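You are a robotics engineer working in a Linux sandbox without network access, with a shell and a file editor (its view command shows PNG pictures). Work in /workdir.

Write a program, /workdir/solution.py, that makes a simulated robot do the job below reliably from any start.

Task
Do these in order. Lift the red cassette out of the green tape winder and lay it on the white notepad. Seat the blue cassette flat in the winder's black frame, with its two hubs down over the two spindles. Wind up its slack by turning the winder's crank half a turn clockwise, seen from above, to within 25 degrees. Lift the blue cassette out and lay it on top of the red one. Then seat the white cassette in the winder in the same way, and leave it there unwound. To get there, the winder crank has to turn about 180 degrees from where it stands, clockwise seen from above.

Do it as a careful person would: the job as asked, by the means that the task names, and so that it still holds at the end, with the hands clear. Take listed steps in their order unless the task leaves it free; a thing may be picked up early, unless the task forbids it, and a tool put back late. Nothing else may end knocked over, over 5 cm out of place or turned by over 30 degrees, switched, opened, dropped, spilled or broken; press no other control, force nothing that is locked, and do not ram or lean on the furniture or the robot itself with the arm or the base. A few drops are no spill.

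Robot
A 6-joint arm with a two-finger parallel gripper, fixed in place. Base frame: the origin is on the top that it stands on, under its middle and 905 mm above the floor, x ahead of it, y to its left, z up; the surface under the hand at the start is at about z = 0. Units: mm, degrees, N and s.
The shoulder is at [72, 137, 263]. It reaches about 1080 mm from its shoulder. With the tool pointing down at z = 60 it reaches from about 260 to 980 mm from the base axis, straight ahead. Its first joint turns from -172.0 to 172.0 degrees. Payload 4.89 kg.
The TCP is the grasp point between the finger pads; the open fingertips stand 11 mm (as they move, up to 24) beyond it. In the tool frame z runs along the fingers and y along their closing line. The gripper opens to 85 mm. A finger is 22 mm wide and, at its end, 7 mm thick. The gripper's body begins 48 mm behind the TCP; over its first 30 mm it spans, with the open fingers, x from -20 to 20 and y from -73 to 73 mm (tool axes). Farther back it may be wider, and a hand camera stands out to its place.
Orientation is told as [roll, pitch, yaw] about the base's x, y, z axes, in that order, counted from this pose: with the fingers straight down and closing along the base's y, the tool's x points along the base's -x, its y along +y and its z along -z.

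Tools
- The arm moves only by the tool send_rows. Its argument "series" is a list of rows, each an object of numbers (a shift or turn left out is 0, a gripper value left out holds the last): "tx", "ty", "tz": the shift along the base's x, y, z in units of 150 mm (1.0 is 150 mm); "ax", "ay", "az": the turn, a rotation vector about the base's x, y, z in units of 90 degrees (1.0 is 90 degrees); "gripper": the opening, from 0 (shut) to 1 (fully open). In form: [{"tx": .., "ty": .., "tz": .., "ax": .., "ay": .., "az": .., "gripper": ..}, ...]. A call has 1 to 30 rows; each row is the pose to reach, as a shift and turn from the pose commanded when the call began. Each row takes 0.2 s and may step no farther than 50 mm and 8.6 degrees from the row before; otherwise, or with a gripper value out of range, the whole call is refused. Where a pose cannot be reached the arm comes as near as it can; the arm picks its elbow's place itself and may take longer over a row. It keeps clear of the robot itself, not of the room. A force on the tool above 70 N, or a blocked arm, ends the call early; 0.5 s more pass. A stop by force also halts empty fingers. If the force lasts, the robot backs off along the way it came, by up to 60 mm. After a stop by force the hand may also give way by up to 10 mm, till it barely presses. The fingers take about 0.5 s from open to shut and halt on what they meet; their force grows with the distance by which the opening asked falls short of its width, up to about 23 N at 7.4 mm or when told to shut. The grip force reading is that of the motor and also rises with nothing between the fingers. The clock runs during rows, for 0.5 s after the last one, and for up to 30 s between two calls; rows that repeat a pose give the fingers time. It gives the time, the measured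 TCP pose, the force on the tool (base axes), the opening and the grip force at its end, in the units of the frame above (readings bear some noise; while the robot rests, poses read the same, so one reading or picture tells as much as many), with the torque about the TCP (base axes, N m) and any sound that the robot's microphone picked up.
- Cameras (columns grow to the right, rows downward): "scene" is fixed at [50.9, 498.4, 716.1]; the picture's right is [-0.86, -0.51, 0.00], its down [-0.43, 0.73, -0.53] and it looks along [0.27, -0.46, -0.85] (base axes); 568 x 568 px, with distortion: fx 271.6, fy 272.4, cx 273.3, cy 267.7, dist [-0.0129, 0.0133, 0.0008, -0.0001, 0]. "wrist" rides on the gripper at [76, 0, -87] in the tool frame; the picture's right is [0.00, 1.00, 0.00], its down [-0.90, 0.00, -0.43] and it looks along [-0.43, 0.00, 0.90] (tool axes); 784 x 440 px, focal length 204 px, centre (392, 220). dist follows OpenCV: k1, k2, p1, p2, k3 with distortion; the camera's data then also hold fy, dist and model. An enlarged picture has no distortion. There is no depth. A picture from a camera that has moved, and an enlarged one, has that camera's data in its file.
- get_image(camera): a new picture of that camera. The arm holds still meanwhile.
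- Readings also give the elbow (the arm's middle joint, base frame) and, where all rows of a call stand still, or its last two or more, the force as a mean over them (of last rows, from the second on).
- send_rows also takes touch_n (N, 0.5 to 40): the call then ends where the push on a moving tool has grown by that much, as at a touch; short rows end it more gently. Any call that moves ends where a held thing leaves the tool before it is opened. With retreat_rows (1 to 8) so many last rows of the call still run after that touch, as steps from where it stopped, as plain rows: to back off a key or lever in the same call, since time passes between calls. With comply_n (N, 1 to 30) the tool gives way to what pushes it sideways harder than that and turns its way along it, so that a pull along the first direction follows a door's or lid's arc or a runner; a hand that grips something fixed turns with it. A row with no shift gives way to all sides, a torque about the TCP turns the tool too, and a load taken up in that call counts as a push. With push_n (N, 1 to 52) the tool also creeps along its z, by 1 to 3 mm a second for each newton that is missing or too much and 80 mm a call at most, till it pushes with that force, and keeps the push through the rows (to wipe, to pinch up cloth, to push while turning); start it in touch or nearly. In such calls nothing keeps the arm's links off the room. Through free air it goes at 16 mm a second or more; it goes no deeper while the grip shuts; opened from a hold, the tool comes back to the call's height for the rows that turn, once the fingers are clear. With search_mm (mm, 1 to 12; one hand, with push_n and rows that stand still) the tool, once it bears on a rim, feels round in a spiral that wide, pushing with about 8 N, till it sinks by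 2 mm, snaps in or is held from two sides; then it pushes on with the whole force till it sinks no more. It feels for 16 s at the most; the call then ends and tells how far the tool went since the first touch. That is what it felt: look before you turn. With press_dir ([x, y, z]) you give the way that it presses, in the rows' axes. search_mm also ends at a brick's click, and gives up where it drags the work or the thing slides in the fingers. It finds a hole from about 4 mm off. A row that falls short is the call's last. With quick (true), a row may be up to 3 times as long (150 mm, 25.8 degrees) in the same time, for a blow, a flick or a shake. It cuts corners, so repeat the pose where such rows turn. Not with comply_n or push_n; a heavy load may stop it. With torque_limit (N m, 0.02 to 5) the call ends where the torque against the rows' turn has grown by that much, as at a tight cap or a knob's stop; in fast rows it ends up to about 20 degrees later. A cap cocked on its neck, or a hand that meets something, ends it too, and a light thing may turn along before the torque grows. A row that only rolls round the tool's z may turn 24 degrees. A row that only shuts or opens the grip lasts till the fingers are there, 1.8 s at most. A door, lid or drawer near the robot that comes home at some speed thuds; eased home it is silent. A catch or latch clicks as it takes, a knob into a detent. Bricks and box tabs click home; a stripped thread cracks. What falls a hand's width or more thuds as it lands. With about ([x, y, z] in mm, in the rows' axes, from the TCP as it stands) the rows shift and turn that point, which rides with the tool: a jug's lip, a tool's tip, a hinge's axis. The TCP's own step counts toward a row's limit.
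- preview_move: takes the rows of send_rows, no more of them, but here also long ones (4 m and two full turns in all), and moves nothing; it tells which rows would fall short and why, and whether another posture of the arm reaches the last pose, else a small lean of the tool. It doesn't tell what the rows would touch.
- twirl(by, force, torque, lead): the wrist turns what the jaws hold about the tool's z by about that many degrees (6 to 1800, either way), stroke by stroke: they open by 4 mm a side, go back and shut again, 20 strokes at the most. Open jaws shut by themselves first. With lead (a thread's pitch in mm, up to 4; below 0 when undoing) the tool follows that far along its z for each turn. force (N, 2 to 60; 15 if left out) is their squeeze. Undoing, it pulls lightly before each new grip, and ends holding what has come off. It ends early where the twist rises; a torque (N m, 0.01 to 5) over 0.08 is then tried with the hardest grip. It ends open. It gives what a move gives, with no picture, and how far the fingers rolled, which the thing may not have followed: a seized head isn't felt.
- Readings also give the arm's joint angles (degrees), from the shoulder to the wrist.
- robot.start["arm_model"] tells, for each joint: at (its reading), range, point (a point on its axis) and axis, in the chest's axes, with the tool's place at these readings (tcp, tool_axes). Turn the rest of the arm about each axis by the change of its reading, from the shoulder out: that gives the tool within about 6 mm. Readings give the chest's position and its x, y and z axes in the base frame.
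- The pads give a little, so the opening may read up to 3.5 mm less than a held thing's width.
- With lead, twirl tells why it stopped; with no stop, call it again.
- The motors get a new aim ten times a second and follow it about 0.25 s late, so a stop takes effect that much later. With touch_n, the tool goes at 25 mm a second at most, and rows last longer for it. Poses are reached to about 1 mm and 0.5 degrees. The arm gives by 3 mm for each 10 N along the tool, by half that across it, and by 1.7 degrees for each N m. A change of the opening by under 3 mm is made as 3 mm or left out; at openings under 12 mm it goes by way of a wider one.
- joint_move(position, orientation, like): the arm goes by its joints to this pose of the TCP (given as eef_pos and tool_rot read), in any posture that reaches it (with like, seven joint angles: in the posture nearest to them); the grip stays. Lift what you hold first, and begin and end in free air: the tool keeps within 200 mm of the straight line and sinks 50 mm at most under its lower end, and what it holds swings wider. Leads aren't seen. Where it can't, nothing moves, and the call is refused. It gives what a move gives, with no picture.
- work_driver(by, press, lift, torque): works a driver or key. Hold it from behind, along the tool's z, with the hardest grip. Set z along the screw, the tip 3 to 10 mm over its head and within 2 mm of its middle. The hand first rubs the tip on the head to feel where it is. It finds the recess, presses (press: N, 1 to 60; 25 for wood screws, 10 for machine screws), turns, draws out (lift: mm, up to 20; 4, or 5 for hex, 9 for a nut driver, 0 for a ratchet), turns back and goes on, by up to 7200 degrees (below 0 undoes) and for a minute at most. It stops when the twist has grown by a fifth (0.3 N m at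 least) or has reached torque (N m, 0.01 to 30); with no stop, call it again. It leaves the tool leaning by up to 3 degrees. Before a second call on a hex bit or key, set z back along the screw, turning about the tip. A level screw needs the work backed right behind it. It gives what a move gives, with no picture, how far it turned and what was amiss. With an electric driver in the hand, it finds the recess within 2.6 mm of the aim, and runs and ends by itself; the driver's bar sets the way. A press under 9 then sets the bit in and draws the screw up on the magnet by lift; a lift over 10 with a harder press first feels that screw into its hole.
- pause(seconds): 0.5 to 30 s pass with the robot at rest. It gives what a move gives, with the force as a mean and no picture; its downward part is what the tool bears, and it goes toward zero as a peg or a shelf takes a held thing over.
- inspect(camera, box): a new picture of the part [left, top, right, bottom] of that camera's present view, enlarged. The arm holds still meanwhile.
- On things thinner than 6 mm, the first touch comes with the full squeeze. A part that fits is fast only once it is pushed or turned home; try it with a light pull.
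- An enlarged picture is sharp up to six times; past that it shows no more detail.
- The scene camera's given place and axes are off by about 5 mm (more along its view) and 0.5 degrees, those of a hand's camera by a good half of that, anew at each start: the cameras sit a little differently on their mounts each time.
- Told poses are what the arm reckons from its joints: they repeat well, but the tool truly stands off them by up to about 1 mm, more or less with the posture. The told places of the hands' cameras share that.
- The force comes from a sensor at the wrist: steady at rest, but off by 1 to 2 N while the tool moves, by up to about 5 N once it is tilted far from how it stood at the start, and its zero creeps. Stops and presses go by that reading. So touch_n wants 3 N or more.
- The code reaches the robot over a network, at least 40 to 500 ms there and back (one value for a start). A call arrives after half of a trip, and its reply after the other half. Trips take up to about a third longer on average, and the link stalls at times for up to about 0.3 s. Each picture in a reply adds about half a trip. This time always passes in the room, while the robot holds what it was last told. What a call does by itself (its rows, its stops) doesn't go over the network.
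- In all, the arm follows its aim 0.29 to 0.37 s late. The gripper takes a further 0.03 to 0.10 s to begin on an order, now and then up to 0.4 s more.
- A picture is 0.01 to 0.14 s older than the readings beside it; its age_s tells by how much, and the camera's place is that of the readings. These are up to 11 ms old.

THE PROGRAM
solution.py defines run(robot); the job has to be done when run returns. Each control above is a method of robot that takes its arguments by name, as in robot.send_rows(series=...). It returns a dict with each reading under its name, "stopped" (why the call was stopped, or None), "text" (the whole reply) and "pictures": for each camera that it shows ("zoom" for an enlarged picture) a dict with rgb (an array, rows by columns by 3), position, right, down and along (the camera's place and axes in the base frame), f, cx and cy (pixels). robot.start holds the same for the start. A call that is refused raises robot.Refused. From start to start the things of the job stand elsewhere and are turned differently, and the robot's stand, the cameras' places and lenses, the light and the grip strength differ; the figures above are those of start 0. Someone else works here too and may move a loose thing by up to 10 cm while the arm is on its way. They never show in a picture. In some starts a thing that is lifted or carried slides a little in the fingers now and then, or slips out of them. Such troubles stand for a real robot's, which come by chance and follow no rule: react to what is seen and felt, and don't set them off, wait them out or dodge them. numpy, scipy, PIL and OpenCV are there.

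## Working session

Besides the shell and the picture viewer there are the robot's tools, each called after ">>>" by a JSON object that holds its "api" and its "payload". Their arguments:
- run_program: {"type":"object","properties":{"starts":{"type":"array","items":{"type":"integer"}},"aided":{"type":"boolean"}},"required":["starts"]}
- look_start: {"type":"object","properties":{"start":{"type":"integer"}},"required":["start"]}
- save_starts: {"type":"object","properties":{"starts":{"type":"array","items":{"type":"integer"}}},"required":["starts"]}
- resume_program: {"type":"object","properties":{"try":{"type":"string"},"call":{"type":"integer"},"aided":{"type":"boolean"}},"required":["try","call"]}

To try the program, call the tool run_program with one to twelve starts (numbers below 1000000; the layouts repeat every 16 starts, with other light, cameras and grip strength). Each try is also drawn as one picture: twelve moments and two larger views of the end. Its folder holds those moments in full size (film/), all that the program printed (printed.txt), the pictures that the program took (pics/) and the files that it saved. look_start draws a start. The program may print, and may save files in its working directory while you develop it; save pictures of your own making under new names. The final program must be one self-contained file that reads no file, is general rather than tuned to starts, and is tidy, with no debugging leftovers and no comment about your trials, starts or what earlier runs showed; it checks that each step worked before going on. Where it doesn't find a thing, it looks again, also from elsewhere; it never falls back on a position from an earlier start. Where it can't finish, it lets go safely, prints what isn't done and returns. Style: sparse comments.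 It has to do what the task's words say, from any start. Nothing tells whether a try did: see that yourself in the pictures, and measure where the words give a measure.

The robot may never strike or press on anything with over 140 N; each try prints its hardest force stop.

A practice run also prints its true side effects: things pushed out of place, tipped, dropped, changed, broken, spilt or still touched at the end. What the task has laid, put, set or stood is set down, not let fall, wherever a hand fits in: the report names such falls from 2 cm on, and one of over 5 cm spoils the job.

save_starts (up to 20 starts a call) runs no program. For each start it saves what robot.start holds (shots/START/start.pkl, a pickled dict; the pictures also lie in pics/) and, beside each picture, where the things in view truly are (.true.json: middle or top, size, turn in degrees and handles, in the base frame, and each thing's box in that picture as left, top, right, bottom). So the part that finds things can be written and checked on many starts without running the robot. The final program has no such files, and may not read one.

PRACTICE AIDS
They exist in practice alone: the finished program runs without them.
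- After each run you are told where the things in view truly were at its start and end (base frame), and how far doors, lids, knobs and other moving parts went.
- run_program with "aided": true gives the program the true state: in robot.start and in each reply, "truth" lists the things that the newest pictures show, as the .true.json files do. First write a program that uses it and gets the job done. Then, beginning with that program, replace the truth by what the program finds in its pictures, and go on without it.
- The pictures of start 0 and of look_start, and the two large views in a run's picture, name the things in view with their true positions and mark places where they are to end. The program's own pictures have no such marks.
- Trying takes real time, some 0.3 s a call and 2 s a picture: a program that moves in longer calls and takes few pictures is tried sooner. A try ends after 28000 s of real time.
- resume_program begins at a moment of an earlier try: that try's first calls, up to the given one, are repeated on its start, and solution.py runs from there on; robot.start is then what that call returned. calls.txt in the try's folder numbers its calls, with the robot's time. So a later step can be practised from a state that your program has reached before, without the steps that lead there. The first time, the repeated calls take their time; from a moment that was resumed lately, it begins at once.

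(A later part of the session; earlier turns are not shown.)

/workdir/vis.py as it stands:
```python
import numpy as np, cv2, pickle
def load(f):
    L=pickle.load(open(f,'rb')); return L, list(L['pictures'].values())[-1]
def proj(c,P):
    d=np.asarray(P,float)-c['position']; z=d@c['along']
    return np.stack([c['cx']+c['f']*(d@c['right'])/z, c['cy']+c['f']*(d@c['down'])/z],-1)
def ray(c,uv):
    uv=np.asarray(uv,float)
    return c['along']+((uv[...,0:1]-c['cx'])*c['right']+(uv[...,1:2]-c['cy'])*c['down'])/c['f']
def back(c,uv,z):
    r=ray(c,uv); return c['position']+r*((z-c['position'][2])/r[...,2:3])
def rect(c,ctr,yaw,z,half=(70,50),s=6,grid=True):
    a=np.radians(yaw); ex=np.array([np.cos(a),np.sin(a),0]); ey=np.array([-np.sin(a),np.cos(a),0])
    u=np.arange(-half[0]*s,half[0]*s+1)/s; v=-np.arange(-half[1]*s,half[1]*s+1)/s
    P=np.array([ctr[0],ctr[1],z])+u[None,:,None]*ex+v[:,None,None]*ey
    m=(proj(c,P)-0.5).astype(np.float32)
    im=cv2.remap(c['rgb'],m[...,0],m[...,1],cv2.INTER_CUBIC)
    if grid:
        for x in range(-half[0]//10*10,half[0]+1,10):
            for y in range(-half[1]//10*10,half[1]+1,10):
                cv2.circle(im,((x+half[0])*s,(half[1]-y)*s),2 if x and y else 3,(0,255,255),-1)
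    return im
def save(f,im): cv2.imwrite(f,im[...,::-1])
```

>>> {"api": "run_program", "payload": {"starts": [0,3,5,6,8,10,12,14,15,20], "aided": true}}

```text
start 0: the program ran to its end; ended at 32 s after 22 calls; force stops 0; side effects: none; picture: runs/008_start0/film.png
truly, at the start (base frame, mm): cassette middle [520.0, -200.0, 45.0], turned 180.0 degrees; notepad middle [335.0, 51.0, 8.0], turned -21.0 degrees; cassette middle [555.0, 32.0, 5.0], turned 39.0 degrees; winder tape well top [520.0, -200.0, 40.0], turned 180.0 degrees; winder crank middle [515.0, -110.0, 47.0], turned to 0.0 degrees (shut 0.0, open 360.0); cassette middle [748.0, 73.0, 5.0], turned 109.0 degrees; tape winder middle [520.0, -150.0, 24.0], turned 180.0 degrees
truly, at the end (base frame, mm): cassette middle [520.0, -200.0, 45.0], turned 180.0 degrees; notepad middle [335.0, 51.0, 8.0], turned -21.0 degrees; cassette middle [555.0, 32.0, 5.0], turned 39.0 degrees; winder tape well top [520.0, -200.0, 40.0], turned 180.0 degrees; winder crank middle [515.0, -110.0, 47.0], turned to 0.0 degrees (shut 0.0, open 360.0); cassette middle [748.0, 73.0, 5.0], turned 109.0 degrees; desk lantern middle [897.0, -200.0, 167.0], turned 172.0 degrees; tape winder middle [520.0, -150.0, 24.0], turned 180.0 degrees; red patch lead middle [694.0, -341.0, 2.0]
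truly, parts that move: winder crank turns from 0 (shut) to 360 (open) degrees: 0 at the start, 0 to 0 on the way, 0 at the end; mixer mute switch turns from 0 (shut) to 48 (open) degrees: -0 at the start, -0 to -0 on the way, -0 at the end; mixer phones knob turns from 0 (shut) to 270 (open) degrees: 67.5 at the start, 67.5 to 67.5 on the way, 67.5 at the end; mixer echo knob turns from 0 (shut) to 270 (open) degrees: 0 at the start, 0 to 0 on the way, 0 at the end; mixer bass knob turns from 0 (shut) to 270 (open) degrees: 135 at the start, 135 to 135 on the way, 135 at the end; mixer treble knob turns from 0 (shut) to 270 (open) degrees: 135 at the start, 135 to 135 on the way, 135 at the end; mixer looper knob turns from 0 (shut) to 270 (open) degrees: 0 at the start, 0 to 0 on the way, 0 at the end; mixer master knob turns from 0 (shut) to 270 (open) degrees: 0 at the start, 0 to 0 on the way, 0 at the end

start 3: the program ran to its end; ended at 26 s after 22 calls; force stops 0; side effects: none; picture: runs/008_start3/film.png
truly, at the start (base frame, mm): cassette middle [520.0, -200.0, 45.0], turned 180.0 degrees; notepad middle [287.0, -15.0, 8.0], turned -27.0 degrees; cassette middle [663.0, 91.0, 5.0], turned 128.0 degrees; winder tape well top [520.0, -200.0, 40.0], turned 180.0 degrees; winder crank middle [515.0, -110.0, 47.0], turned to 0.0 degrees (shut 0.0, open 360.0); cassette middle [802.0, 96.0, 5.0], turned -56.0 degrees; mixer master knob middle [395.0, -427.0, 179.0], turned to 0.0 degrees (shut 0.0, open 270.0); mixer power switch middle [385.0, -380.0, 134.0], turned to -0.0 degrees (shut 0.0, open 48.0); mixer treble knob middle [466.0, -430.0, 182.0], turned to 135.0 degrees (shut 0.0, open 270.0); mixer echo knob middle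 [502.0, -430.0, 182.0], turned to 0.0 degrees (shut 0.0, open 270.0); monitor screen middle [190.0, -464.0, 436.0], turned to -0.0 degrees (shut 0.0, open 15.0); mixer mute switch middle [535.0, -391.0, 146.0], turned to -0.0 degrees (shut 0.0, open 48.0); wooden block middle [400.0, -470.0, 34.0], turned 180.0 degrees; card reader middle [180.0, -380.0, 20.0], turned -180.0 degrees; card reader copy button middle [140.0, -362.0, 31.0], slid to -0.0 (shut 0.0, open 4.0); computer keyboard middle [215.0, -200.0, 13.0], turned 180.0 degrees
truly, at the end (base frame, mm): cassette middle [520.0, -200.0, 45.0], turned 180.0 degrees; notepad middle [287.0, -15.0, 8.0], turned -27.0 degrees; cassette middle [663.0, 91.0, 5.0], turned 128.0 degrees; winder tape well top [520.0, -200.0, 40.0], turned 180.0 degrees; winder crank middle [515.0, -110.0, 47.0], turned to 0.0 degrees (shut 0.0, open 360.0); cassette middle [802.0, 96.0, 5.0], turned -56.0 degrees; desk lantern middle [897.0, -200.0, 167.0], turned 172.0 degrees; tape winder middle [520.0, -150.0, 24.0], turned 180.0 degrees
truly, parts that move: winder crank turns from 0 (shut) to 360 (open) degrees: 0 at the start, 0 to 0 on the way, 0 at the end; mixer master knob turns from 0 (shut) to 270 (open) degrees: 0 at the start, 0 to 0 on the way, 0 at the end; mixer power switch turns from 0 (shut) to 48 (open) degrees: -0 at the start, -0 to -0 on the way, -0 at the end; mixer treble knob turns from 0 (shut) to 270 (open) degrees: 135 at the start, 135 to 135 on the way, 135 at the end; mixer echo knob turns from 0 (shut) to 270 (open) degrees: 0 at the start, 0 to 0 on the way, 0 at the end; monitor screen turns from 0 (shut) to 15 (open) degrees: -0 at the start, -0 to -0 on the way, -0 at the end; mixer mute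 switch turns from 0 (shut) to 48 (open) degrees: -0 at the start, -0 to -0 on the way, -0 at the end; card reader copy button slides from 0 (shut) to 4 (open) mm: -0 at the start, -0 to -0 on the way, -0 at the end

start 5: the program ran to its end; ended at 26 s after 22 calls; force stops 0; side effects: none; picture: runs/008_start5/film.png
truly, at the start (base frame, mm): cassette middle [226.0, -509.0, 45.0], turned 135.0 degrees; notepad middle [308.0, -180.0, 8.0], turned 167.0 degrees; cassette middle [455.0, -315.0, 5.0], turned -22.0 degrees; winder tape well top [226.0, -509.0, 40.0], turned 135.0 degrees; winder crank middle [287.0, -442.0, 47.0], turned to 0.0 degrees (shut 0.0, open 360.0); cassette middle [543.0, -417.0, 5.0], turned 67.0 degrees; tape winder middle [262.0, -474.0, 24.0], turned 135.0 degrees; mixer power switch middle [3.0, -541.0, 134.0], turned to -0.0 degrees (shut 0.0, open 48.0); mixer mute switch middle [102.0, -654.0, 146.0], turned to -0.0 degrees (shut 0.0, open 48.0); mixer treble knob middle [26.0, -633.0, 182.0], turned to 135.0 degrees (shut 0.0, open 270.0); mixer echo knob middle [51.0, -659.0, 182.0], turned to 0.0 degrees (shut 0.0, open 270.0); mixer master knob middle [-23.0, -581.0, 179.0], turned to 0.0 degrees (shut 0.0, open 270.0); computer keyboard middle [11.0, -293.0, 13.0], turned 135.0 degrees; mixer phones knob middle [77.0, -684.0, 182.0], turned to 67.5 degrees (shut 0.0, open 270.0); mixer bass knob middle [102.0, -710.0, 182.0], turned to 135.0 degrees (shut 0.0, open 270.0); furry microphone cover middle [163.0, -657.0, 21.0]
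truly, at the end (base frame, mm): cassette middle [226.0, -509.0, 45.0], turned 135.0 degrees; notepad middle [308.0, -180.0, 8.0], turned 167.0 degrees; cassette middle [455.0, -315.0, 5.0], turned -22.0 degrees; winder tape well top [226.0, -509.0, 40.0], turned 135.0 degrees; winder crank middle [287.0, -442.0, 47.0], turned to 0.0 degrees (shut 0.0, open 360.0); cassette middle [543.0, -417.0, 5.0], turned 67.0 degrees; tape winder middle [262.0, -474.0, 24.0], turned 135.0 degrees; desk lantern middle [493.0, -776.0, 167.0], turned 127.0 degrees; red patch lead middle [249.0, -732.0, 2.0]
truly, parts that move: winder crank turns from 0 (shut) to 360 (open) degrees: 0 at the start, 0 to 0 on the way, 0 at the end; mixer power switch turns from 0 (shut) to 48 (open) degrees: -0 at the start, -0 to -0 on the way, -0 at the end; mixer mute switch turns from 0 (shut) to 48 (open) degrees: -0 at the start, -0 to -0 on the way, -0 at the end; mixer treble knob turns from 0 (shut) to 270 (open) degrees: 135 at the start, 135 to 135 on the way, 135 at the end; mixer echo knob turns from 0 (shut) to 270 (open) degrees: 0 at the start, 0 to 0 on the way, 0 at the end; mixer master knob turns from 0 (shut) to 270 (open) degrees: 0 at the start, 0 to 0 on the way, 0 at the end; mixer phones knob turns from 0 (shut) to 270 (open) degrees: 67.5 at the start, 67.5 to 67.5 on the way, 67.5 at the end; mixer bass knob turns from 0 (shut) to 270 (open) degrees: 135 at the start, 135 to 135 on the way, 135 at the end

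start 6: the program ran to its end; ended at 27 s after 22 calls; force stops 0; side effects: none; picture: runs/008_start6/film.png
truly, at the start (base frame, mm): cassette middle [520.0, -200.0, 45.0], turned 180.0 degrees; notepad middle [208.0, 9.0, 8.0], turned -18.0 degrees; cassette middle [479.0, 27.0, 5.0], turned 117.0 degrees; winder tape well top [520.0, -200.0, 40.0], turned 180.0 degrees; winder crank middle [515.0, -110.0, 47.0], turned to 0.0 degrees (shut 0.0, open 360.0); cassette middle [720.0, 34.0, 5.0], turned -74.0 degrees; tape winder middle [520.0, -150.0, 24.0], turned 180.0 degrees; mixer power switch middle [385.0, -380.0, 134.0], turned to -0.0 degrees (shut 0.0, open 48.0); mixer mute switch middle [535.0, -391.0, 146.0], turned to -0.0 degrees (shut 0.0, open 48.0); mixer treble knob middle [466.0, -430.0, 182.0], turned to 135.0 degrees (shut 0.0, open 270.0); mixer echo knob middle [502.0, -430.0, 182.0], turned to 0.0 degrees (shut 0.0, open 270.0); mixer master knob middle [395.0, -427.0, 179.0], turned to 0.0 degrees (shut 0.0, open 270.0); mixer phones knob middle [538.0, -430.0, 182.0], turned to 67.5 degrees (shut 0.0, open 270.0); mixer bass knob middle [574.0, -430.0, 182.0], turned to 135.0 degrees (shut 0.0, open 270.0); mixer looper knob middle [610.0, -430.0, 182.0], turned to 0.0 degrees (shut 0.0, open 270.0); computer keyboard middle [215.0, -200.0, 13.0], turned 180.0 degrees
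truly, at the end (base frame, mm): cassette middle [520.0, -200.0, 45.0], turned 180.0 degrees; notepad middle [208.0, 9.0, 8.0], turned -18.0 degrees; cassette middle [479.0, 27.0, 5.0], turned 117.0 degrees; winder tape well top [520.0, -200.0, 40.0], turned 180.0 degrees; winder crank middle [515.0, -110.0, 47.0], turned to 0.0 degrees (shut 0.0, open 360.0); cassette middle [720.0, 34.0, 5.0], turned -74.0 degrees; tape winder middle [520.0, -150.0, 24.0], turned 180.0 degrees; desk lantern middle [897.0, -200.0, 167.0], turned 172.0 degrees; red patch lead middle [694.0, -341.0, 2.0]; furry microphone cover middle [580.0, -349.0, 21.0]
truly, parts that move: winder crank turns from 0 (shut) to 360 (open) degrees: 0 at the start, 0 to 0 on the way, 0 at the end; mixer power switch turns from 0 (shut) to 48 (open) degrees: -0 at the start, -0 to -0 on the way, -0 at the end; mixer mute switch turns from 0 (shut) to 48 (open) degrees: -0 at the start, -0 to -0 on the way, -0 at the end; mixer treble knob turns from 0 (shut) to 270 (open) degrees: 135 at the start, 135 to 135 on the way, 135 at the end; mixer echo knob turns from 0 (shut) to 270 (open) degrees: 0 at the start, 0 to 0 on the way, 0 at the end; mixer master knob turns from 0 (shut) to 270 (open) degrees: 0 at the start, 0 to 0 on the way, 0 at the end; mixer phones knob turns from 0 (shut) to 270 (open) degrees: 67.5 at the start, 67.5 to 67.5 on the way, 67.5 at the end; mixer bass knob turns from 0 (shut) to 270 (open) degrees: 135 at the start, 135 to 135 on the way, 135 at the end

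start 8: the program ran to its end; ended at 24 s after 22 calls; force stops 0; side effects: none; picture: runs/008_start8/film.png
truly, at the start (base frame, mm): cassette middle [520.0, -200.0, 45.0], turned 180.0 degrees; notepad middle [287.0, -17.0, 8.0], turned 43.0 degrees; cassette middle [646.0, 18.0, 5.0], turned -108.0 degrees; winder tape well top [520.0, -200.0, 40.0], turned 180.0 degrees; winder crank middle [515.0, -110.0, 47.0], turned to 0.0 degrees (shut 0.0, open 360.0); cassette middle [750.0, 31.0, 5.0], turned -106.0 degrees; tape winder middle [520.0, -150.0, 24.0], turned 180.0 degrees; mixer mute switch middle [535.0, -391.0, 146.0], turned to -0.0 degrees (shut 0.0, open 48.0); mixer bass knob middle [574.0, -430.0, 182.0], turned to 135.0 degrees (shut 0.0, open 270.0); mixer looper knob middle [610.0, -430.0, 182.0], turned to 0.0 degrees (shut 0.0, open 270.0); mixer phones knob middle [538.0, -430.0, 182.0], turned to 67.5 degrees (shut 0.0, open 270.0); mixer mic knob middle [646.0, -430.0, 182.0], turned to 0.0 degrees (shut 0.0, open 270.0); mixer echo knob middle [502.0, -430.0, 182.0], turned to 0.0 degrees (shut 0.0, open 270.0); mixer modular knob middle [682.0, -430.0, 182.0], turned to 0.0 degrees (shut 0.0, open 270.0); furry microphone cover middle [580.0, -349.0, 21.0]; mixer treble knob middle [466.0, -430.0, 182.0], turned to 135.0 degrees (shut 0.0, open 270.0)
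truly, at the end (base frame, mm): cassette middle [520.0, -200.0, 45.0], turned 180.0 degrees; notepad middle [287.0, -17.0, 8.0], turned 43.0 degrees; cassette middle [646.0, 18.0, 5.0], turned -108.0 degrees; winder tape well top [520.0, -200.0, 40.0], turned 180.0 degrees; winder crank middle [515.0, -110.0, 47.0], turned to 0.0 degrees (shut 0.0, open 360.0); cassette middle [750.0, 31.0, 5.0], turned -106.0 degrees; desk lantern middle [897.0, -200.0, 167.0], turned 172.0 degrees; tape winder middle [520.0, -150.0, 24.0], turned 180.0 degrees; red patch lead middle [694.0, -341.0, 2.0]; furry microphone cover middle [580.0, -349.0, 21.0]
truly, parts that move: winder crank turns from 0 (shut) to 360 (open) degrees: 0 at the start, 0 to 0 on the way, 0 at the end; mixer mute switch turns from 0 (shut) to 48 (open) degrees: -0 at the start, -0 to -0 on the way, -0 at the end; mixer bass knob turns from 0 (shut) to 270 (open) degrees: 135 at the start, 135 to 135 on the way, 135 at the end; mixer looper knob turns from 0 (shut) to 270 (open) degrees: 0 at the start, 0 to 0 on the way, 0 at the end; mixer phones knob turns from 0 (shut) to 270 (open) degrees: 67.5 at the start, 67.5 to 67.5 on the way, 67.5 at the end; mixer mic knob turns from 0 (shut) to 270 (open) degrees: 0 at the start, 0 to 0 on the way, 0 at the end; mixer echo knob turns from 0 (shut) to 270 (open) degrees: 0 at the start, 0 to 0 on the way, 0 at the end; mixer modular knob turns from 0 (shut) to 270 (open) degrees: 0 at the start, 0 to 0 on the way, 0 at the end

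start 10: the program ran to its end; ended at 33 s after 22 calls; force stops 0; side effects: none; picture: runs/008_start10/film.png
truly, at the start (base frame, mm): cassette middle [226.0, -509.0, 45.0], turned 135.0 degrees; notepad middle [216.0, -243.0, 8.0], turned -58.0 degrees; cassette middle [427.0, -280.0, 5.0], turned -108.0 degrees; winder tape well top [226.0, -509.0, 40.0], turned 135.0 degrees; winder crank middle [287.0, -442.0, 47.0], turned to 0.0 degrees (shut 0.0, open 360.0); cassette middle [384.0, -544.0, 5.0], turned 32.0 degrees; tape winder middle [262.0, -474.0, 24.0], turned 135.0 degrees
truly, at the end (base frame, mm): cassette middle [226.0, -509.0, 45.0], turned 135.0 degrees; notepad middle [216.0, -243.0, 8.0], turned -58.0 degrees; cassette middle [427.0, -280.0, 5.0], turned -108.0 degrees; winder tape well top [226.0, -509.0, 40.0], turned 135.0 degrees; winder crank middle [287.0, -442.0, 47.0], turned to 0.0 degrees (shut 0.0, open 360.0); cassette middle [384.0, -544.0, 5.0], turned 32.0 degrees; tape winder middle [262.0, -474.0, 24.0], turned 135.0 degrees; desk lantern middle [493.0, -776.0, 167.0], turned 127.0 degrees; red patch lead middle [249.0, -732.0, 2.0]; furry microphone cover middle [163.0, -657.0, 21.0]; mixer mute switch middle [102.0, -654.0, 146.0], turned to -0.0 degrees (shut 0.0, open 48.0); mixer mic knob middle [153.0, -761.0, 182.0], turned to 0.0 degrees (shut 0.0, open 270.0); mixer modular knob middle [178.0, -786.0, 182.0], turned to 0.0 degrees (shut 0.0, open 270.0); mixer looper knob middle [128.0, -735.0, 182.0], turned to 0.0 degrees (shut 0.0, open 270.0); mixer drums knob middle [204.0, -812.0, 182.0], turned to 0.0 degrees (shut 0.0, open 270.0); mixer bass knob middle [102.0, -710.0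, 182.0], turned to 135.0 degrees (shut 0.0, open 270.0)
truly, parts that move: winder crank turns from 0 (shut) to 360 (open) degrees: 0 at the start, 0 to 0 on the way, 0 at the end; mixer mute switch turns from 0 (shut) to 48 (open) degrees: -0 at the start, -0 to -0 on the way, -0 at the end; mixer power switch turns from 0 (shut) to 48 (open) degrees: -0 at the start, -0 to -0 on the way, -0 at the end; mixer echo knob turns from 0 (shut) to 270 (open) degrees: 0 at the start, 0 to 0 on the way, 0 at the end; mixer phones knob turns from 0 (shut) to 270 (open) degrees: 67.5 at the start, 67.5 to 67.5 on the way, 67.5 at the end; mixer treble knob turns from 0 (shut) to 270 (open) degrees: 135 at the start, 135 to 135 on the way, 135 at the end; mixer bass knob turns from 0 (shut) to 270 (open) degrees: 135 at the start, 135 to 135 on the way, 135 at the end; mixer looper knob turns from 0 (shut) to 270 (open) degrees: 0 at the start, 0 to 0 on the way, 0 at the end

start 12: the program ran to its end; ended at 29 s after 22 calls; force stops 0; side effects: none; picture: runs/008_start12/film.png
truly, at the start (base frame, mm): cassette middle [520.0, -200.0, 45.0], turned 180.0 degrees; notepad middle [280.0, 30.0, 8.0], turned -112.0 degrees; cassette middle [541.0, 16.0, 5.0], turned 108.0 degrees; winder tape well top [520.0, -200.0, 40.0], turned 180.0 degrees; winder crank middle [515.0, -110.0, 47.0], turned to 0.0 degrees (shut 0.0, open 360.0); cassette middle [647.0, -104.0, 5.0], turned 87.0 degrees
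truly, at the end (base frame, mm): cassette middle [520.0, -200.0, 45.0], turned 180.0 degrees; notepad middle [280.0, 30.0, 8.0], turned -112.0 degrees; cassette middle [541.0, 16.0, 5.0], turned 108.0 degrees; winder tape well top [520.0, -200.0, 40.0], turned 180.0 degrees; winder crank middle [515.0, -110.0, 47.0], turned to 0.0 degrees (shut 0.0, open 360.0); cassette middle [647.0, -104.0, 5.0], turned 87.0 degrees; tape winder middle [520.0, -150.0, 24.0], turned 180.0 degrees; red patch lead middle [694.0, -341.0, 2.0]; desk lantern middle [897.0, -200.0, 167.0], turned 172.0 degrees; furry microphone cover middle [580.0, -349.0, 21.0]; mixer mic knob middle [646.0, -430.0, 182.0], turned to 0.0 degrees (shut 0.0, open 270.0); mixer looper knob middle [610.0, -430.0, 182.0], turned to 0.0 degrees (shut 0.0, open 270.0); mixer bass knob middle [574.0, -430.0, 182.0], turned to 135.0 degrees (shut 0.0, open 270.0); mixer phones knob middle [538.0, -430.0, 182.0], turned to 67.5 degrees (shut 0.0, open 270.0); mixer echo knob middle [502.0, -430.0, 182.0], turned to 0.0 degrees (shut 0.0, open 270.0); mixer treble knob middle [466.0, -430.0, 182.0], turned to 135.0 degrees (shut 0.0, open 270.0)
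truly, parts that move: winder crank turns from 0 (shut) to 360 (open) degrees: 0 at the start, 0 to 0 on the way, 0 at the end; mixer echo knob turns from 0 (shut) to 270 (open) degrees: 0 at the start, 0 to 0 on the way, 0 at the end; mixer phones knob turns from 0 (shut) to 270 (open) degrees: 67.5 at the start, 67.5 to 67.5 on the way, 67.5 at the end; mixer treble knob turns from 0 (shut) to 270 (open) degrees: 135 at the start, 135 to 135 on the way, 135 at the end; mixer bass knob turns from 0 (shut) to 270 (open) degrees: 135 at the start, 135 to 135 on the way, 135 at the end; mixer looper knob turns from 0 (shut) to 270 (open) degrees: 0 at the start, 0 to 0 on the way, 0 at the end; mixer master knob turns from 0 (shut) to 270 (open) degrees: 0 at the start, 0 to 0 on the way, 0 at the end; mixer mic knob turns from 0 (shut) to 270 (open) degrees: 0 at the start, 0 to 0 on the way, 0 at the end

start 14: the program ran to its end; ended at 26 s after 22 calls; force stops 0; side effects: none; picture: runs/008_start14/film.png
truly, at the start (base frame, mm): cassette middle [520.0, -200.0, 45.0], turned 180.0 degrees; notepad middle [278.0, 67.0, 8.0], turned 81.0 degrees; cassette middle [420.0, 94.0, 5.0], turned -104.0 degrees; winder tape well top [520.0, -200.0, 40.0], turned 180.0 degrees; winder crank middle [515.0, -110.0, 47.0], turned to 0.0 degrees (shut 0.0, open 360.0); cassette middle [867.0, 48.0, 5.0], turned -41.0 degrees; tape winder middle [520.0, -150.0, 24.0], turned 180.0 degrees
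truly, at the end (base frame, mm): cassette middle [520.0, -200.0, 45.0], turned 180.0 degrees; notepad middle [278.0, 67.0, 8.0], turned 81.0 degrees; cassette middle [420.0, 94.0, 5.0], turned -104.0 degrees; winder tape well top [520.0, -200.0, 40.0], turned 180.0 degrees; winder crank middle [515.0, -110.0, 47.0], turned to 0.0 degrees (shut 0.0, open 360.0); cassette middle [867.0, 48.0, 5.0], turned -41.0 degrees; desk lantern middle [897.0, -200.0, 167.0], turned 172.0 degrees; tape winder middle [520.0, -150.0, 24.0], turned 180.0 degrees; red patch lead middle [694.0, -342.0, 2.0]
truly, parts that move: winder crank turns from 0 (shut) to 360 (open) degrees: 0 at the start, 0 to 0 on the way, 0 at the end; mixer mute switch turns from 0 (shut) to 48 (open) degrees: -0 at the start, -0 to -0 on the way, -0 at the end; mixer echo knob turns from 0 (shut) to 270 (open) degrees: 0 at the start, 0 to 0 on the way, 0 at the end; mixer phones knob turns from 0 (shut) to 270 (open) degrees: 67.5 at the start, 67.5 to 67.5 on the way, 67.5 at the end; mixer treble knob turns from 0 (shut) to 270 (open) degrees: 135 at the start, 135 to 135 on the way, 135 at the end; mixer bass knob turns from 0 (shut) to 270 (open) degrees: 135 at the start, 135 to 135 on the way, 135 at the end; mixer looper knob turns from 0 (shut) to 270 (open) degrees: 0 at the start, 0 to 0 on the way, 0 at the end; mixer master knob turns from 0 (shut) to 270 (open) degrees: 0 at the start, 0 to 0 on the way, 0 at the end

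start 15: the program ran to its end; ended at 26 s after 22 calls; force stops 0; side effects: none; picture: runs/008_start15/film.png
truly, at the start (base frame, mm): cassette middle [520.0, -200.0, 45.0], turned 180.0 degrees; notepad middle [236.0, -41.0, 8.0], turned 100.0 degrees; cassette middle [549.0, 113.0, 5.0], turned -87.0 degrees; winder tape well top [520.0, -200.0, 40.0], turned 180.0 degrees; winder crank middle [515.0, -110.0, 47.0], turned to 0.0 degrees (shut 0.0, open 360.0); cassette middle [756.0, 75.0, 5.0], turned -44.0 degrees; tape winder middle [520.0, -150.0, 24.0], turned 180.0 degrees; mixer mute switch middle [535.0, -391.0, 146.0], turned to -0.0 degrees (shut 0.0, open 48.0); mixer power switch middle [385.0, -380.0, 134.0], turned to -0.0 degrees (shut 0.0, open 48.0); mixer echo knob middle [502.0, -430.0, 182.0], turned to 0.0 degrees (shut 0.0, open 270.0); mixer phones knob middle [538.0, -430.0, 182.0], turned to 67.5 degrees (shut 0.0, open 270.0); mixer treble knob middle [466.0, -430.0, 182.0], turned to 135.0 degrees (shut 0.0, open 270.0); mixer bass knob middle [574.0, -430.0, 182.0], turned to 135.0 degrees (shut 0.0, open 270.0); mixer looper knob middle [610.0, -430.0, 182.0], turned to 0.0 degrees (shut 0.0, open 270.0); mixer master knob middle [395.0, -427.0, 179.0], turned to 0.0 degrees (shut 0.0, open 270.0); furry microphone cover middle [580.0, -349.0, 21.0]
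truly, at the end (base frame, mm): cassette middle [520.0, -200.0, 45.0], turned 180.0 degrees; notepad middle [236.0, -41.0, 8.0], turned 100.0 degrees; cassette middle [549.0, 113.0, 5.0], turned -87.0 degrees; winder tape well top [520.0, -200.0, 40.0], turned 180.0 degrees; winder crank middle [515.0, -110.0, 47.0], turned to 0.0 degrees (shut 0.0, open 360.0); cassette middle [756.0, 75.0, 5.0], turned -44.0 degrees; desk lantern middle [897.0, -200.0, 167.0], turned 172.0 degrees; tape winder middle [520.0, -150.0, 24.0], turned 180.0 degrees; red patch lead middle [694.0, -341.0, 2.0]
truly, parts that move: winder crank turns from 0 (shut) to 360 (open) degrees: 0 at the start, 0 to 0 on the way, 0 at the end; mixer mute switch turns from 0 (shut) to 48 (open) degrees: -0 at the start, -0 to -0 on the way, -0 at the end; mixer power switch turns from 0 (shut) to 48 (open) degrees: -0 at the start, -0 to -0 on the way, -0 at the end; mixer echo knob turns from 0 (shut) to 270 (open) degrees: 0 at the start, 0 to 0 on the way, 0 at the end; mixer phones knob turns from 0 (shut) to 270 (open) degrees: 67.5 at the start, 67.5 to 67.5 on the way, 67.5 at the end; mixer treble knob turns from 0 (shut) to 270 (open) degrees: 135 at the start, 135 to 135 on the way, 135 at the end; mixer bass knob turns from 0 (shut) to 270 (open) degrees: 135 at the start, 135 to 135 on the way, 135 at the end; mixer looper knob turns from 0 (shut) to 270 (open) degrees: 0 at the start, 0 to 0 on the way, 0 at the end

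start 20: the program ran to its end; ended at 27 s after 22 calls; force stops 0; side effects: none; picture: runs/008_start20/film.png
truly, at the start (base frame, mm): cassette middle [520.0, -200.0, 45.0], turned 180.0 degrees; notepad middle [244.0, 77.0, 8.0], turned 166.0 degrees; cassette middle [587.0, 111.0, 5.0], turned -8.0 degrees; winder tape well top [520.0, -200.0, 40.0], turned 180.0 degrees; winder crank middle [515.0, -110.0, 47.0], turned to 0.0 degrees (shut 0.0, open 360.0); cassette middle [723.0, 17.0, 5.0], turned -4.0 degrees
truly, at the end (base frame, mm): cassette middle [520.0, -200.0, 45.0], turned 180.0 degrees; notepad middle [244.0, 77.0, 8.0], turned 166.0 degrees; cassette middle [587.0, 111.0, 5.0], turned -8.0 degrees; winder tape well top [520.0, -200.0, 40.0], turned 180.0 degrees; winder crank middle [515.0, -110.0, 47.0], turned to 0.0 degrees (shut 0.0, open 360.0); cassette middle [723.0, 17.0, 5.0], turned -4.0 degrees; tape winder middle [520.0, -150.0, 24.0], turned 180.0 degrees; desk lantern middle [897.0, -200.0, 167.0], turned 172.0 degrees; red patch lead middle [694.0, -341.0, 2.0]; furry microphone cover middle [580.0, -349.0, 21.0]
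truly, parts that move: winder crank turns from 0 (shut) to 360 (open) degrees: 0 at the start, 0 to 0 on the way, 0 at the end; mixer echo knob turns from 0 (shut) to 270 (open) degrees: 0 at the start, 0 to 0 on the way, 0 at the end; mixer phones knob turns from 0 (shut) to 270 (open) degrees: 67.5 at the start, 67.5 to 67.5 on the way, 67.5 at the end; mixer treble knob turns from 0 (shut) to 270 (open) degrees: 135 at the start, 135 to 135 on the way, 135 at the end; mixer bass knob turns from 0 (shut) to 270 (open) degrees: 135 at the start, 135 to 135 on the way, 135 at the end; mixer looper knob turns from 0 (shut) to 270 (open) degrees: 0 at the start, 0 to 0 on the way, 0 at the end; mixer master knob turns from 0 (shut) to 270 (open) degrees: 0 at the start, 0 to 0 on the way, 0 at the end; mixer mic knob turns from 0 (shut) to 270 (open) degrees: 0 at the start, 0 to 0 on the way, 0 at the end
```

```bash
cd /workdir; cat runs/008_*/printed.txt; python3 -c "
from vis import *
S=[0,3,5,6,8,10,12,14,15,20]
g=lambda s,k:load(f'runs/008_start{s}/{k}.pkl')[1]['rgb']
ims=[g(s,'fing1')[40:360,100:690] for s in (0,3,10,15)]
a=np.vstack([np.hstack(ims[:2]),np.hstack(ims[2:])])
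b=np.vstack([np.hstack([cv2.resize(g(s,'pad')[20:280,262:522],(236,236)) for s in S[i:i+5]]) for i in (0,5)])
save('/tmp/m.png',np.vstack([a,b]))
c=load('runs/008_start0/fing1.pkl')[1]
save('/tmp/m2.png',cv2.resize(c['rgb'][70:340,60:260],None,fx=4,fy=4,interpolation=cv2.INTER_CUBIC))
"
```

```text
(no output)
```

View /tmp/m.png

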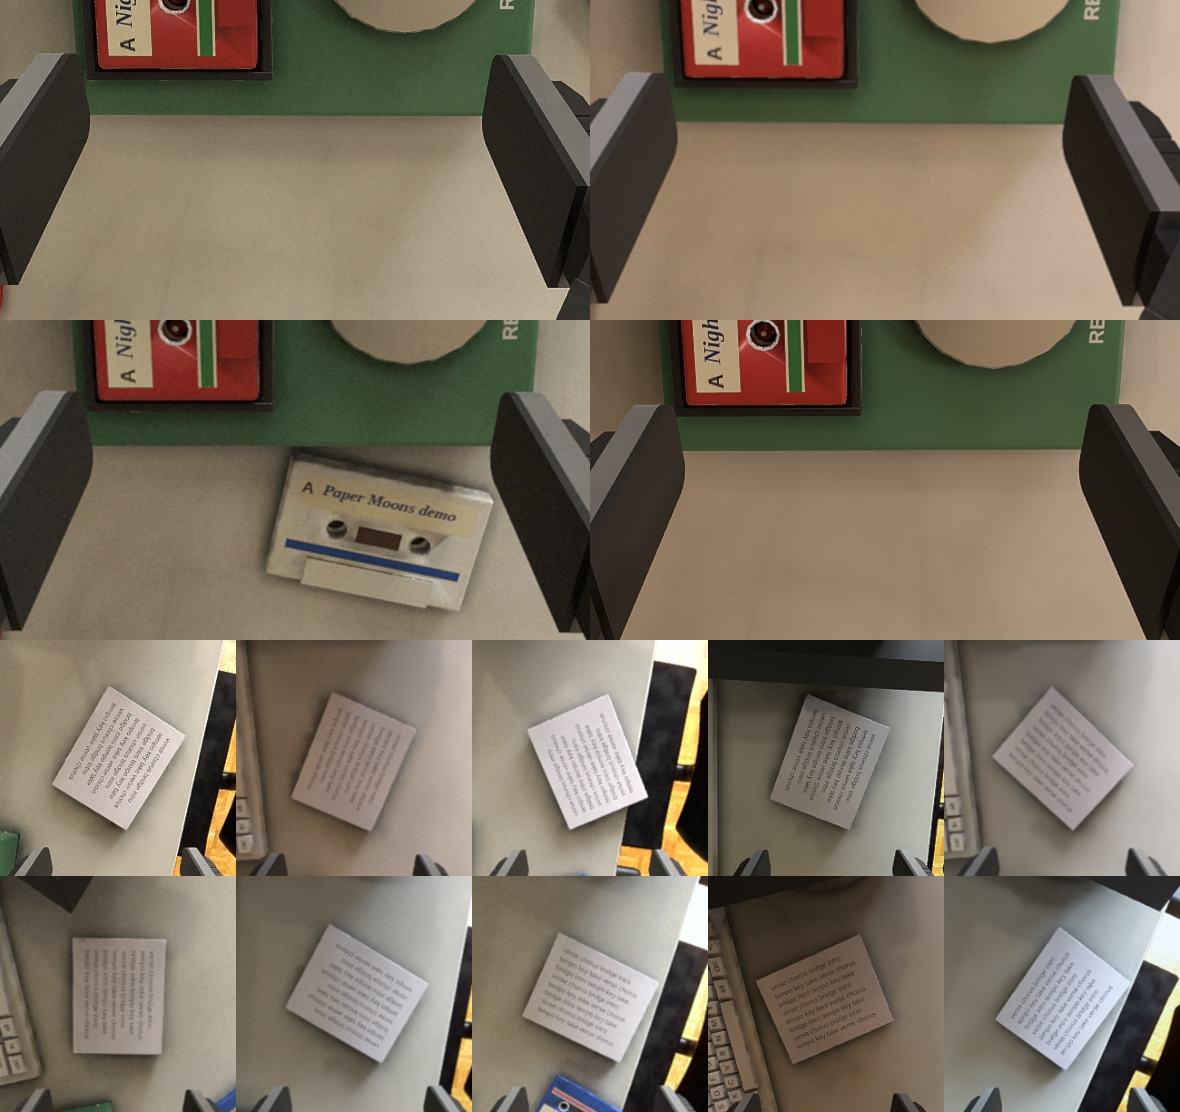

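View /tmp/m2.png

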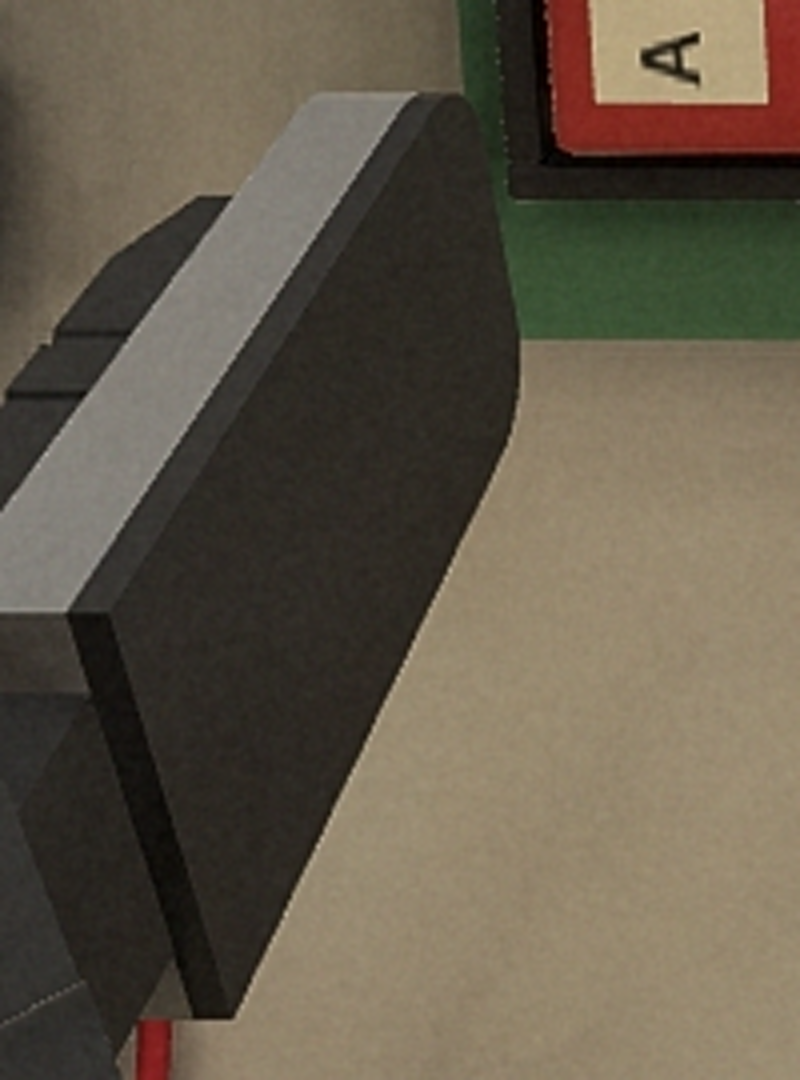

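```bash
cd /workdir; mkdir -p src; cat > src/a_see.py <<'E'
"""Swap cassettes in a tape winder and wind one of them, guided by the wrist camera."""
from collections import namedtuple

import cv2
import numpy as np
from scipy.ndimage import gaussian_filter1d
from scipy.spatial.transform import Rotation

# Lengths are in mm, angles in degrees. A thing's frame lies in the middle of its top face, with x
# along its length. The winder's lies on the floor of its well, with -y towards the crank.
LENGTH, WIDTH, THICK = 100.0, 63.0, 10.0
PAD_LENGTH, PAD_WIDTH, PAD_THICK = 130.0, 105.0, 16.0
DECK, FRAME = 40.0, 6.0
PIVOT, CRANK_ARM, KNOB_RADIUS, KNOB_FOOT, KNOB_TOP = (0.0, -90.0), 28.0, 6.5, 7.0, 39.0

LABEL, WINDOW, HOLE, RING = (210, 195, 150), (75, 50, 35), (30, 28, 25), (225, 220, 210)
SHELL = {'red': (160, 40, 35), 'blue': (50, 80, 150), 'white': (205, 198, 185)}
BAND = {'red': (55, 105, 50), 'blue': (205, 115, 125), 'white': (45, 75, 140)}
GREEN, BLACK, DESK, PAPER = (60, 100, 60), (40, 37, 32), (150, 142, 125), (190, 178, 180)

UP = np.array([0.0, 0.0, 1.0])


# ---------------------------------------------------------------- geometry

def wrap(angle, period=360.0):
    return (angle + period / 2) % period - period / 2


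def unit(v):
    return v / np.maximum(np.linalg.norm(v, axis=-1, keepdims=True), 1e-9)


def heading(angle):
    return np.array([np.cos(np.radians(angle)), np.sin(np.radians(angle)), 0.0])


def bearing(v):
    return np.degrees(np.arctan2(v[1], v[0]))


def gap(a, b):
    return np.hypot(a[0] - b[0], a[1] - b[1])


class Pose:
    def __init__(self, p, R=np.eye(3)):
        self.p, self.R = np.array(p, float), R

    @staticmethod
    def at(p, yaw=0.0, lean=0.0, roll=0.0):
        return Pose(p, Rotation.from_euler('ZYX', [yaw, lean, roll], degrees=True).as_matrix())

    def __call__(self, points):
        return np.asarray(points, float) @ self.R.T + self.p

    def __mul__(self, other):
        return Pose(self(other.p), self.R @ other.R)

    def inv(self):
        return Pose(-self.R.T @ self.p, self.R.T)

    def shifted(self, d):
        return Pose(self.p + d, self.R)

    def raised(self, dz):
        return self.shifted(dz * UP)

    def nudged(self, d):
        return Pose(self.p + d[:3], Rotation.from_rotvec(d[3:], degrees=True).as_matrix() @ self.R)

    def turn_from(self, other):
        return Rotation.from_matrix(self.R @ other.R.T).as_rotvec(degrees=True)

    @property
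    def angles(self):
        return Rotation.from_matrix(self.R).as_euler('ZYX', degrees=True)

    @property
    def yaw(self):
        return bearing(self.R[:, 0])

    @property
    def tilt(self):
        return np.degrees(np.arccos(np.clip(self.R[2, 2], -1, 1)))


def corners(length, width, z=0.0):
    return np.array([[sx * length / 2, sy * width / 2, z] for sx, sy in ((1, 1), (-1, 1), (-1, -1), (1, -1))])


# ---------------------------------------------------------------- pictures

class View:
    """A picture with its camera, and a mask of the parts that the hand does not cover."""

    def __init__(self, picture, mount=np.zeros(3)):
        self.rgb = np.asarray(picture['rgb'], np.float32)
        self.axes = np.array([picture['right'], picture['down'], picture['along']], float)
        self.eye = np.asarray(picture['position'], float) + mount @ self.axes
        self.f = np.array([picture['f'], picture.get('fy', picture['f'])], float)
        self.centre = np.array([picture['cx'], picture['cy']], float) - 0.5
        self.dist = picture.get('dist')
        self.free = np.ones(self.rgb.shape[:2], np.uint8)

    def project(self, points):
        q = (points - self.eye) @ self.axes.T
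        n = np.clip(q[..., :2] / np.maximum(q[..., 2:], 1e-3), -20, 20)
        if self.dist is not None:
            k1, k2, p1, p2, k3 = self.dist[:5]
            x, y = n[..., 0], n[..., 1]
            r = np.minimum(x * x + y * y, 4.0)
            k = 1 + r * (k1 + r * (k2 + r * k3))
            n = np.stack([x * k + 2 * p1 * x * y + p2 * (r + 2 * x * x),
                          y * k + 2 * p2 * x * y + p1 * (r + 2 * y * y)], -1)
        return n * self.f + self.centre

    def scale(self, points):
        return self.f[0] / np.maximum((points - self.eye) @ self.axes[2], 1.0)

    def sample(self, uv):
        uv = np.asarray(uv, np.float32)
        return cv2.remap(self.rgb, uv, None, cv2.INTER_LINEAR, borderMode=cv2.BORDER_REPLICATE)

    def shows(self, uv):
        i = np.rint(uv).astype(int)
        h, w = self.free.shape
        inside = (i[..., 0] >= 0) & (i[..., 0] < w) & (i[..., 1] >= 0) & (i[..., 1] < h)
        return inside & (self.free[i[..., 1].clip(0, h - 1), i[..., 0].clip(0, w - 1)] > 0)

    def cover(self, uv):
        cv2.fillPoly(self.free, [np.rint(uv).astype(np.int32)], 0)

    def cover_fingers(self, width):
        s = (85.0 - width) / 113.0
        half = np.array([[0, 0.63], [0.28, 0.63], [0.36, 0.68], [0.43 - 0.9 * s, 0.56],
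                         [0.33 - 0.62 * s, 0.27 - 0.1 * s], [0.335 - 0.62 * s, 0.13 - 0.13 * s],
                         [0.45 - 0.65 * s, 0.13 - 0.13 * s], [0.72 - s, 0.38 - 0.25 * s],
                         [1.08 - 0.9 * s, 0.43 - 0.3 * s], [1.75, 1.1], [0, 1.1]])
        for side in (1, -1):
            self.cover(half * [side, 1] * self.f + self.centre)

    def cover_cassette(self, pose):
        box = np.vstack([corners(LENGTH + 3, WIDTH + 3, z) for z in (0, -THICK)])
        self.cover(cv2.convexHull(self.project(pose(box)).astype(np.float32))[:, 0])


# ---------------------------------------------------------------- fitting models to edges

Fit = namedtuple('Fit', 'pose score seen')


class Edges:
    """Points on a model's edges, each with its direction, its normal and the colour step across it."""

    def __init__(self):
        self.rows = []

    def line(self, a, b, normal, inner, outer, drop=0.0, spacing=3.0):
        a, b = np.array(a, float), np.array(b, float)
        n = max(2, round(np.linalg.norm(b - a) / spacing))
        step = np.subtract(outer, inner)
        self.rows += [np.r_[a + (b - a) * t, unit(b - a), normal, step, drop] for t in (np.arange(n) + 0.5) / n]

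    def box(self, centre, length, width, inner, outer, drop=0.0, trim=1.0, spacing=3.0):
        """drop is the height of a wall, whose foot makes the outline wherever it faces the camera."""
        for normal, out, half in (((0, 1, 0), width, length), ((1, 0, 0), length, width)):
            for n in (np.array(normal), -np.array(normal)):
                middle, along = centre + n * out / 2, np.cross(UP, n) * (half / 2 - trim)
                self.line(middle - along, middle + along, n, inner, outer, drop, spacing)

    def circle(self, centre, radius, inner, outer, count=12):
        for angle in np.arange(count) * 360 / count:
            n = heading(angle)
            self.rows.append(np.r_[centre + radius * n, np.cross(UP, n), n, np.subtract(outer, inner), 0])

    def placed(self, pose, eye):
        a = np.array(self.rows)
        points, tangents, normals = pose(a[:, :3]), a[:, 3:6] @ pose.R.T, a[:, 6:9] @ pose.R.T
        facing = np.sum((eye - points) * normals, 1) > 0
        return points - np.outer(a[:, 12] * facing, pose.R[:, 2]), tangents, normals, a[:, 9:12]


def trace(view, points, tangents, normals, steps, reach):
    """Searches across each edge point for its colour step. Gives the places found in the picture, the
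    search directions, and which points are in view and which were found."""
    uv = view.project(points)
    along = unit(view.project(points + tangents) - uv)
    across = along[:, ::-1] * [1, -1]
    across *= np.sign(np.sum((view.project(points + normals) - uv) * across, 1))[:, None]
    scale = np.median(view.scale(points))
    half = int(np.ceil(max(reach * scale, 2)))
    s = np.arange(-half - 4, half + 5.0)
    grid = uv[:, None] + s[:, None] * across[:, None]
    side = max(1.0, 0.7 * scale)
    colours = sum(view.sample(grid + k * side * along[:, None]) for k in (-1, 0, 1)) / 3
    blur = max(0.8, half / 8)
    slope = gaussian_filter1d(np.einsum('nsc,nc->ns', colours, unit(steps)), blur, axis=1, order=1)
    shown = view.shows(grid)
    i = np.argmax((slope * shown * np.exp(-0.5 * (s / half) ** 2))[:, 4:-4], 1) + 4
    n = np.arange(len(uv))
    before, peak, after = slope[n, i - 1], slope[n, i], slope[n, i + 1]
    offset = s[i] + np.clip(0.5 * (after - before) / np.maximum(2 * peak - before - after, 1e-6), -1, 1)
    light = np.percentile(colours.mean(2), 90) / 180
    strong = peak * np.hypot(blur, 1.2) * 2.5 > 0.2 * light * np.linalg.norm(steps, axis=1)
    visible = shown[:, half + 2:half + 7].all(1)
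    return uv + offset[:, None] * across, across, visible, visible & strong & (peak >= np.maximum(before, after))


def fit(view, edges, start, slack, reaches=(6, 4, 2.5, 1.5, 1)):
    """Moves a model from start onto its edges. slack tells how far each of x, y, z and the turns about
    them may plausibly be off. The score is the share of visible edge points that agree."""
    pose, weight = start, 1 / np.array(slack, float) ** 2
    for reach in reaches:
        points, tangents, normals, steps = edges.placed(pose, view.eye)
        target, across, visible, found = trace(view, points, tangents, normals, steps, reach)
        if found.sum() < 8:
            return Fit(pose, 0.0, visible.mean())
        local, scale = pose.inv()(points), view.scale(points)

        def miss(candidate):
            return np.sum((view.project(candidate(local)) - target) * across, 1) / scale

        for _ in range(4):
            error = miss(pose)
            J = np.stack([(miss(pose.nudged(0.05 * d)) - error) / 0.05 for d in np.eye(6)], 1)
            w = found / (1 + (error / np.maximum(reach / 4, 0.4 / scale)) ** 2) / max(reach / 2, 0.5) ** 2
            drift = np.r_[pose.p - start.p, pose.turn_from(start)]
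            pose = pose.nudged(-np.linalg.solve((J.T * w) @ J + np.diag(weight), (J.T * w) @ error + weight * drift))
    agree = found & (np.abs(miss(pose)) < np.maximum(0.7, 0.7 / scale))
    return Fit(pose, agree.sum() / visible.sum(), visible.mean())


def cassette_edges(colour):
    e, shell, band = Edges(), SHELL[colour], BAND[colour]
    e.box(np.array([0, 18, 0]), 88, 17, LABEL, shell)
    e.box(np.zeros(3), 22, 9, WINDOW, shell, spacing=2)
    for sign in (1, -1):
        y = -12 + 2.5 * sign
        e.line((-43, y, 0), (43, y, 0), (0, sign, 0), band, LABEL)
        e.line((44 * sign, -14, 0), (44 * sign, -10, 0), (sign, 0, 0), band, shell, spacing=1)
    return e


def winder_edges(body):
    e = Edges()
    e.box(FRAME * UP, 110, 73, BLACK, GREEN, drop=FRAME, trim=3)
    if body:
        e.box(np.array([0, -50, -1]), 149, 189, (0, 60, 0), (60, 30, 40), trim=8, spacing=12)
    return e


def pad_edges():
    e = Edges()
    e.box(np.zeros(3), PAD_LENGTH, PAD_WIDTH, PAPER, DESK, trim=3)
    return e


CASSETTE_EDGES = {colour: cassette_edges(colour) for colour in SHELL}
FRAME_EDGES, WINDER_EDGES, PAD_EDGES = winder_edges(False), winder_edges(True), pad_edges()
E
cat > bundle.py <<'E'
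import sys,pickle; sys.path.insert(0,'src')
from a_see import *
from scipy.optimize import least_squares
from vis import load,save
S=[0,3,5,6,8,10,12,14,15,20]
def well(s): 
    return Pose.at([520,-200,40],180) if s%16 not in(5,10,13) else Pose.at([(520-200)/2**.5,(-520-200)/2**.5,40],135)
def hand(L): return Pose(L['eef_pos'],Rotation.from_euler('xyz',L['tool_rot'],degrees=True).as_matrix())
if __name__=='__main__':
  out={}
  for s in S:
    obs=[];line=''
    for k in('red0','red90','red25','fing1'):
        if k=='fing1': continue
        L,p=load(f'runs/008_start{s}/{k}.pkl'); v=View(p); v.cover_fingers(85)
        F=fit(v,CASSETTE_EDGES['red'],well(s).raised(10),[10,10,5,1,1,5],(8,6,4,2.5,1.5,1))
        pts,t,n,st=CASSETTE_EDGES['red'].placed(F.pose,v.eye); tg,ac,vis,fo=trace(v,pts,t,n,st,1)
        obs.append((p,F.pose.inv()(pts)[fo],tg[fo],ac[fo])); line+=' %.2f/%.2f'%(F.score,F.seen)
    def res(x):
        r=[x[3:6]/0.3*0.3,x[:3]/3*.3]
        P=well(s).raised(10).nudged(np.r_[x[6:9],0,0,x[9]])
        for p,loc,tg,ac in obs:
            v=View.__new__(View); ax=np.array([p['right'],p['down'],p['along']]); v.eye=p['position']+x[:3]@ax
            v.axes=Rotation.from_rotvec(x[3:6],degrees=True).as_matrix()@ax; v.f=np.array([p['f']]*2); v.centre=np.array([p['cx'],p['cy']])-.5; v.dist=None
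            r.append(np.sum((v.project(P(loc))-tg)*ac,1)/3)
        return np.concatenate(r)
    r=least_squares(res,np.zeros(10),loss='soft_l1',f_scale=.2)
    print(s,line,r.x.round(2),'rms %.3f'%r.fun.std()); out[s]=r.x
  pickle.dump(out,open('bundle.pkl','wb'))
E
python3 bundle.py
```

```text
0  0.99/1.00 0.99/1.00 1.00/1.00 [ 1.    3.15  0.01 -0.23  0.03  0.73 -0.55 -0.34 -0.64  0.64] rms 0.070
3  0.88/1.00 0.87/1.00 0.98/1.00 [ 1.56 -2.07 -1.79  0.13 -0.29  0.55  0.    0.21 -0.56  0.29] rms 0.123
5  0.99/1.00 0.96/1.00 0.99/1.00 [ 0.06 -0.07 -7.05  0.04 -0.26 -0.05 -0.66 -0.09 -1.58 -0.08] rms 0.085
6  0.94/1.00 0.99/1.00 0.98/1.00 [-4.35  0.5  -5.36 -0.13 -0.2   0.19  0.45  0.14 -0.65  0.36] rms 0.094
8  0.93/1.00 0.94/1.00 0.94/1.00 [-0.64  2.13 -1.85  0.07 -0.07  0.44  0.07 -0.15 -0.1   0.24] rms 0.118
10  0.95/1.00 0.97/1.00 0.96/1.00 [ 0.75 -0.49  1.9  -0.09  0.21 -0.69 -0.26  0.14 -0.39 -0.86] rms 0.116
12  0.91/1.00 0.93/1.00 0.90/1.00 [-2.02  1.54  4.21  0.01  0.12 -0.42  0.4  -0.12 -0.75 -0.13] rms 0.110
14  0.91/1.00 0.95/1.00 0.98/1.00 [-1.6   0.71 -2.87 -0.13 -0.4  -0.78 -0.06 -0.15  0.03 -0.47] rms 0.102
15  0.91/1.00 1.00/1.00 0.96/1.00 [-0.05 -3.69  1.21  0.08 -0.12 -0.61 -0.15  0.36 -0.71 -0.61] rms 0.065
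20  0.93/1.00 0.98/1.00 0.98/1.00 [-2.33  0.3  -3.11 -0.31 -0.27  0.1   0.59 -0.39  0.09  0.06] rms 0.082
```

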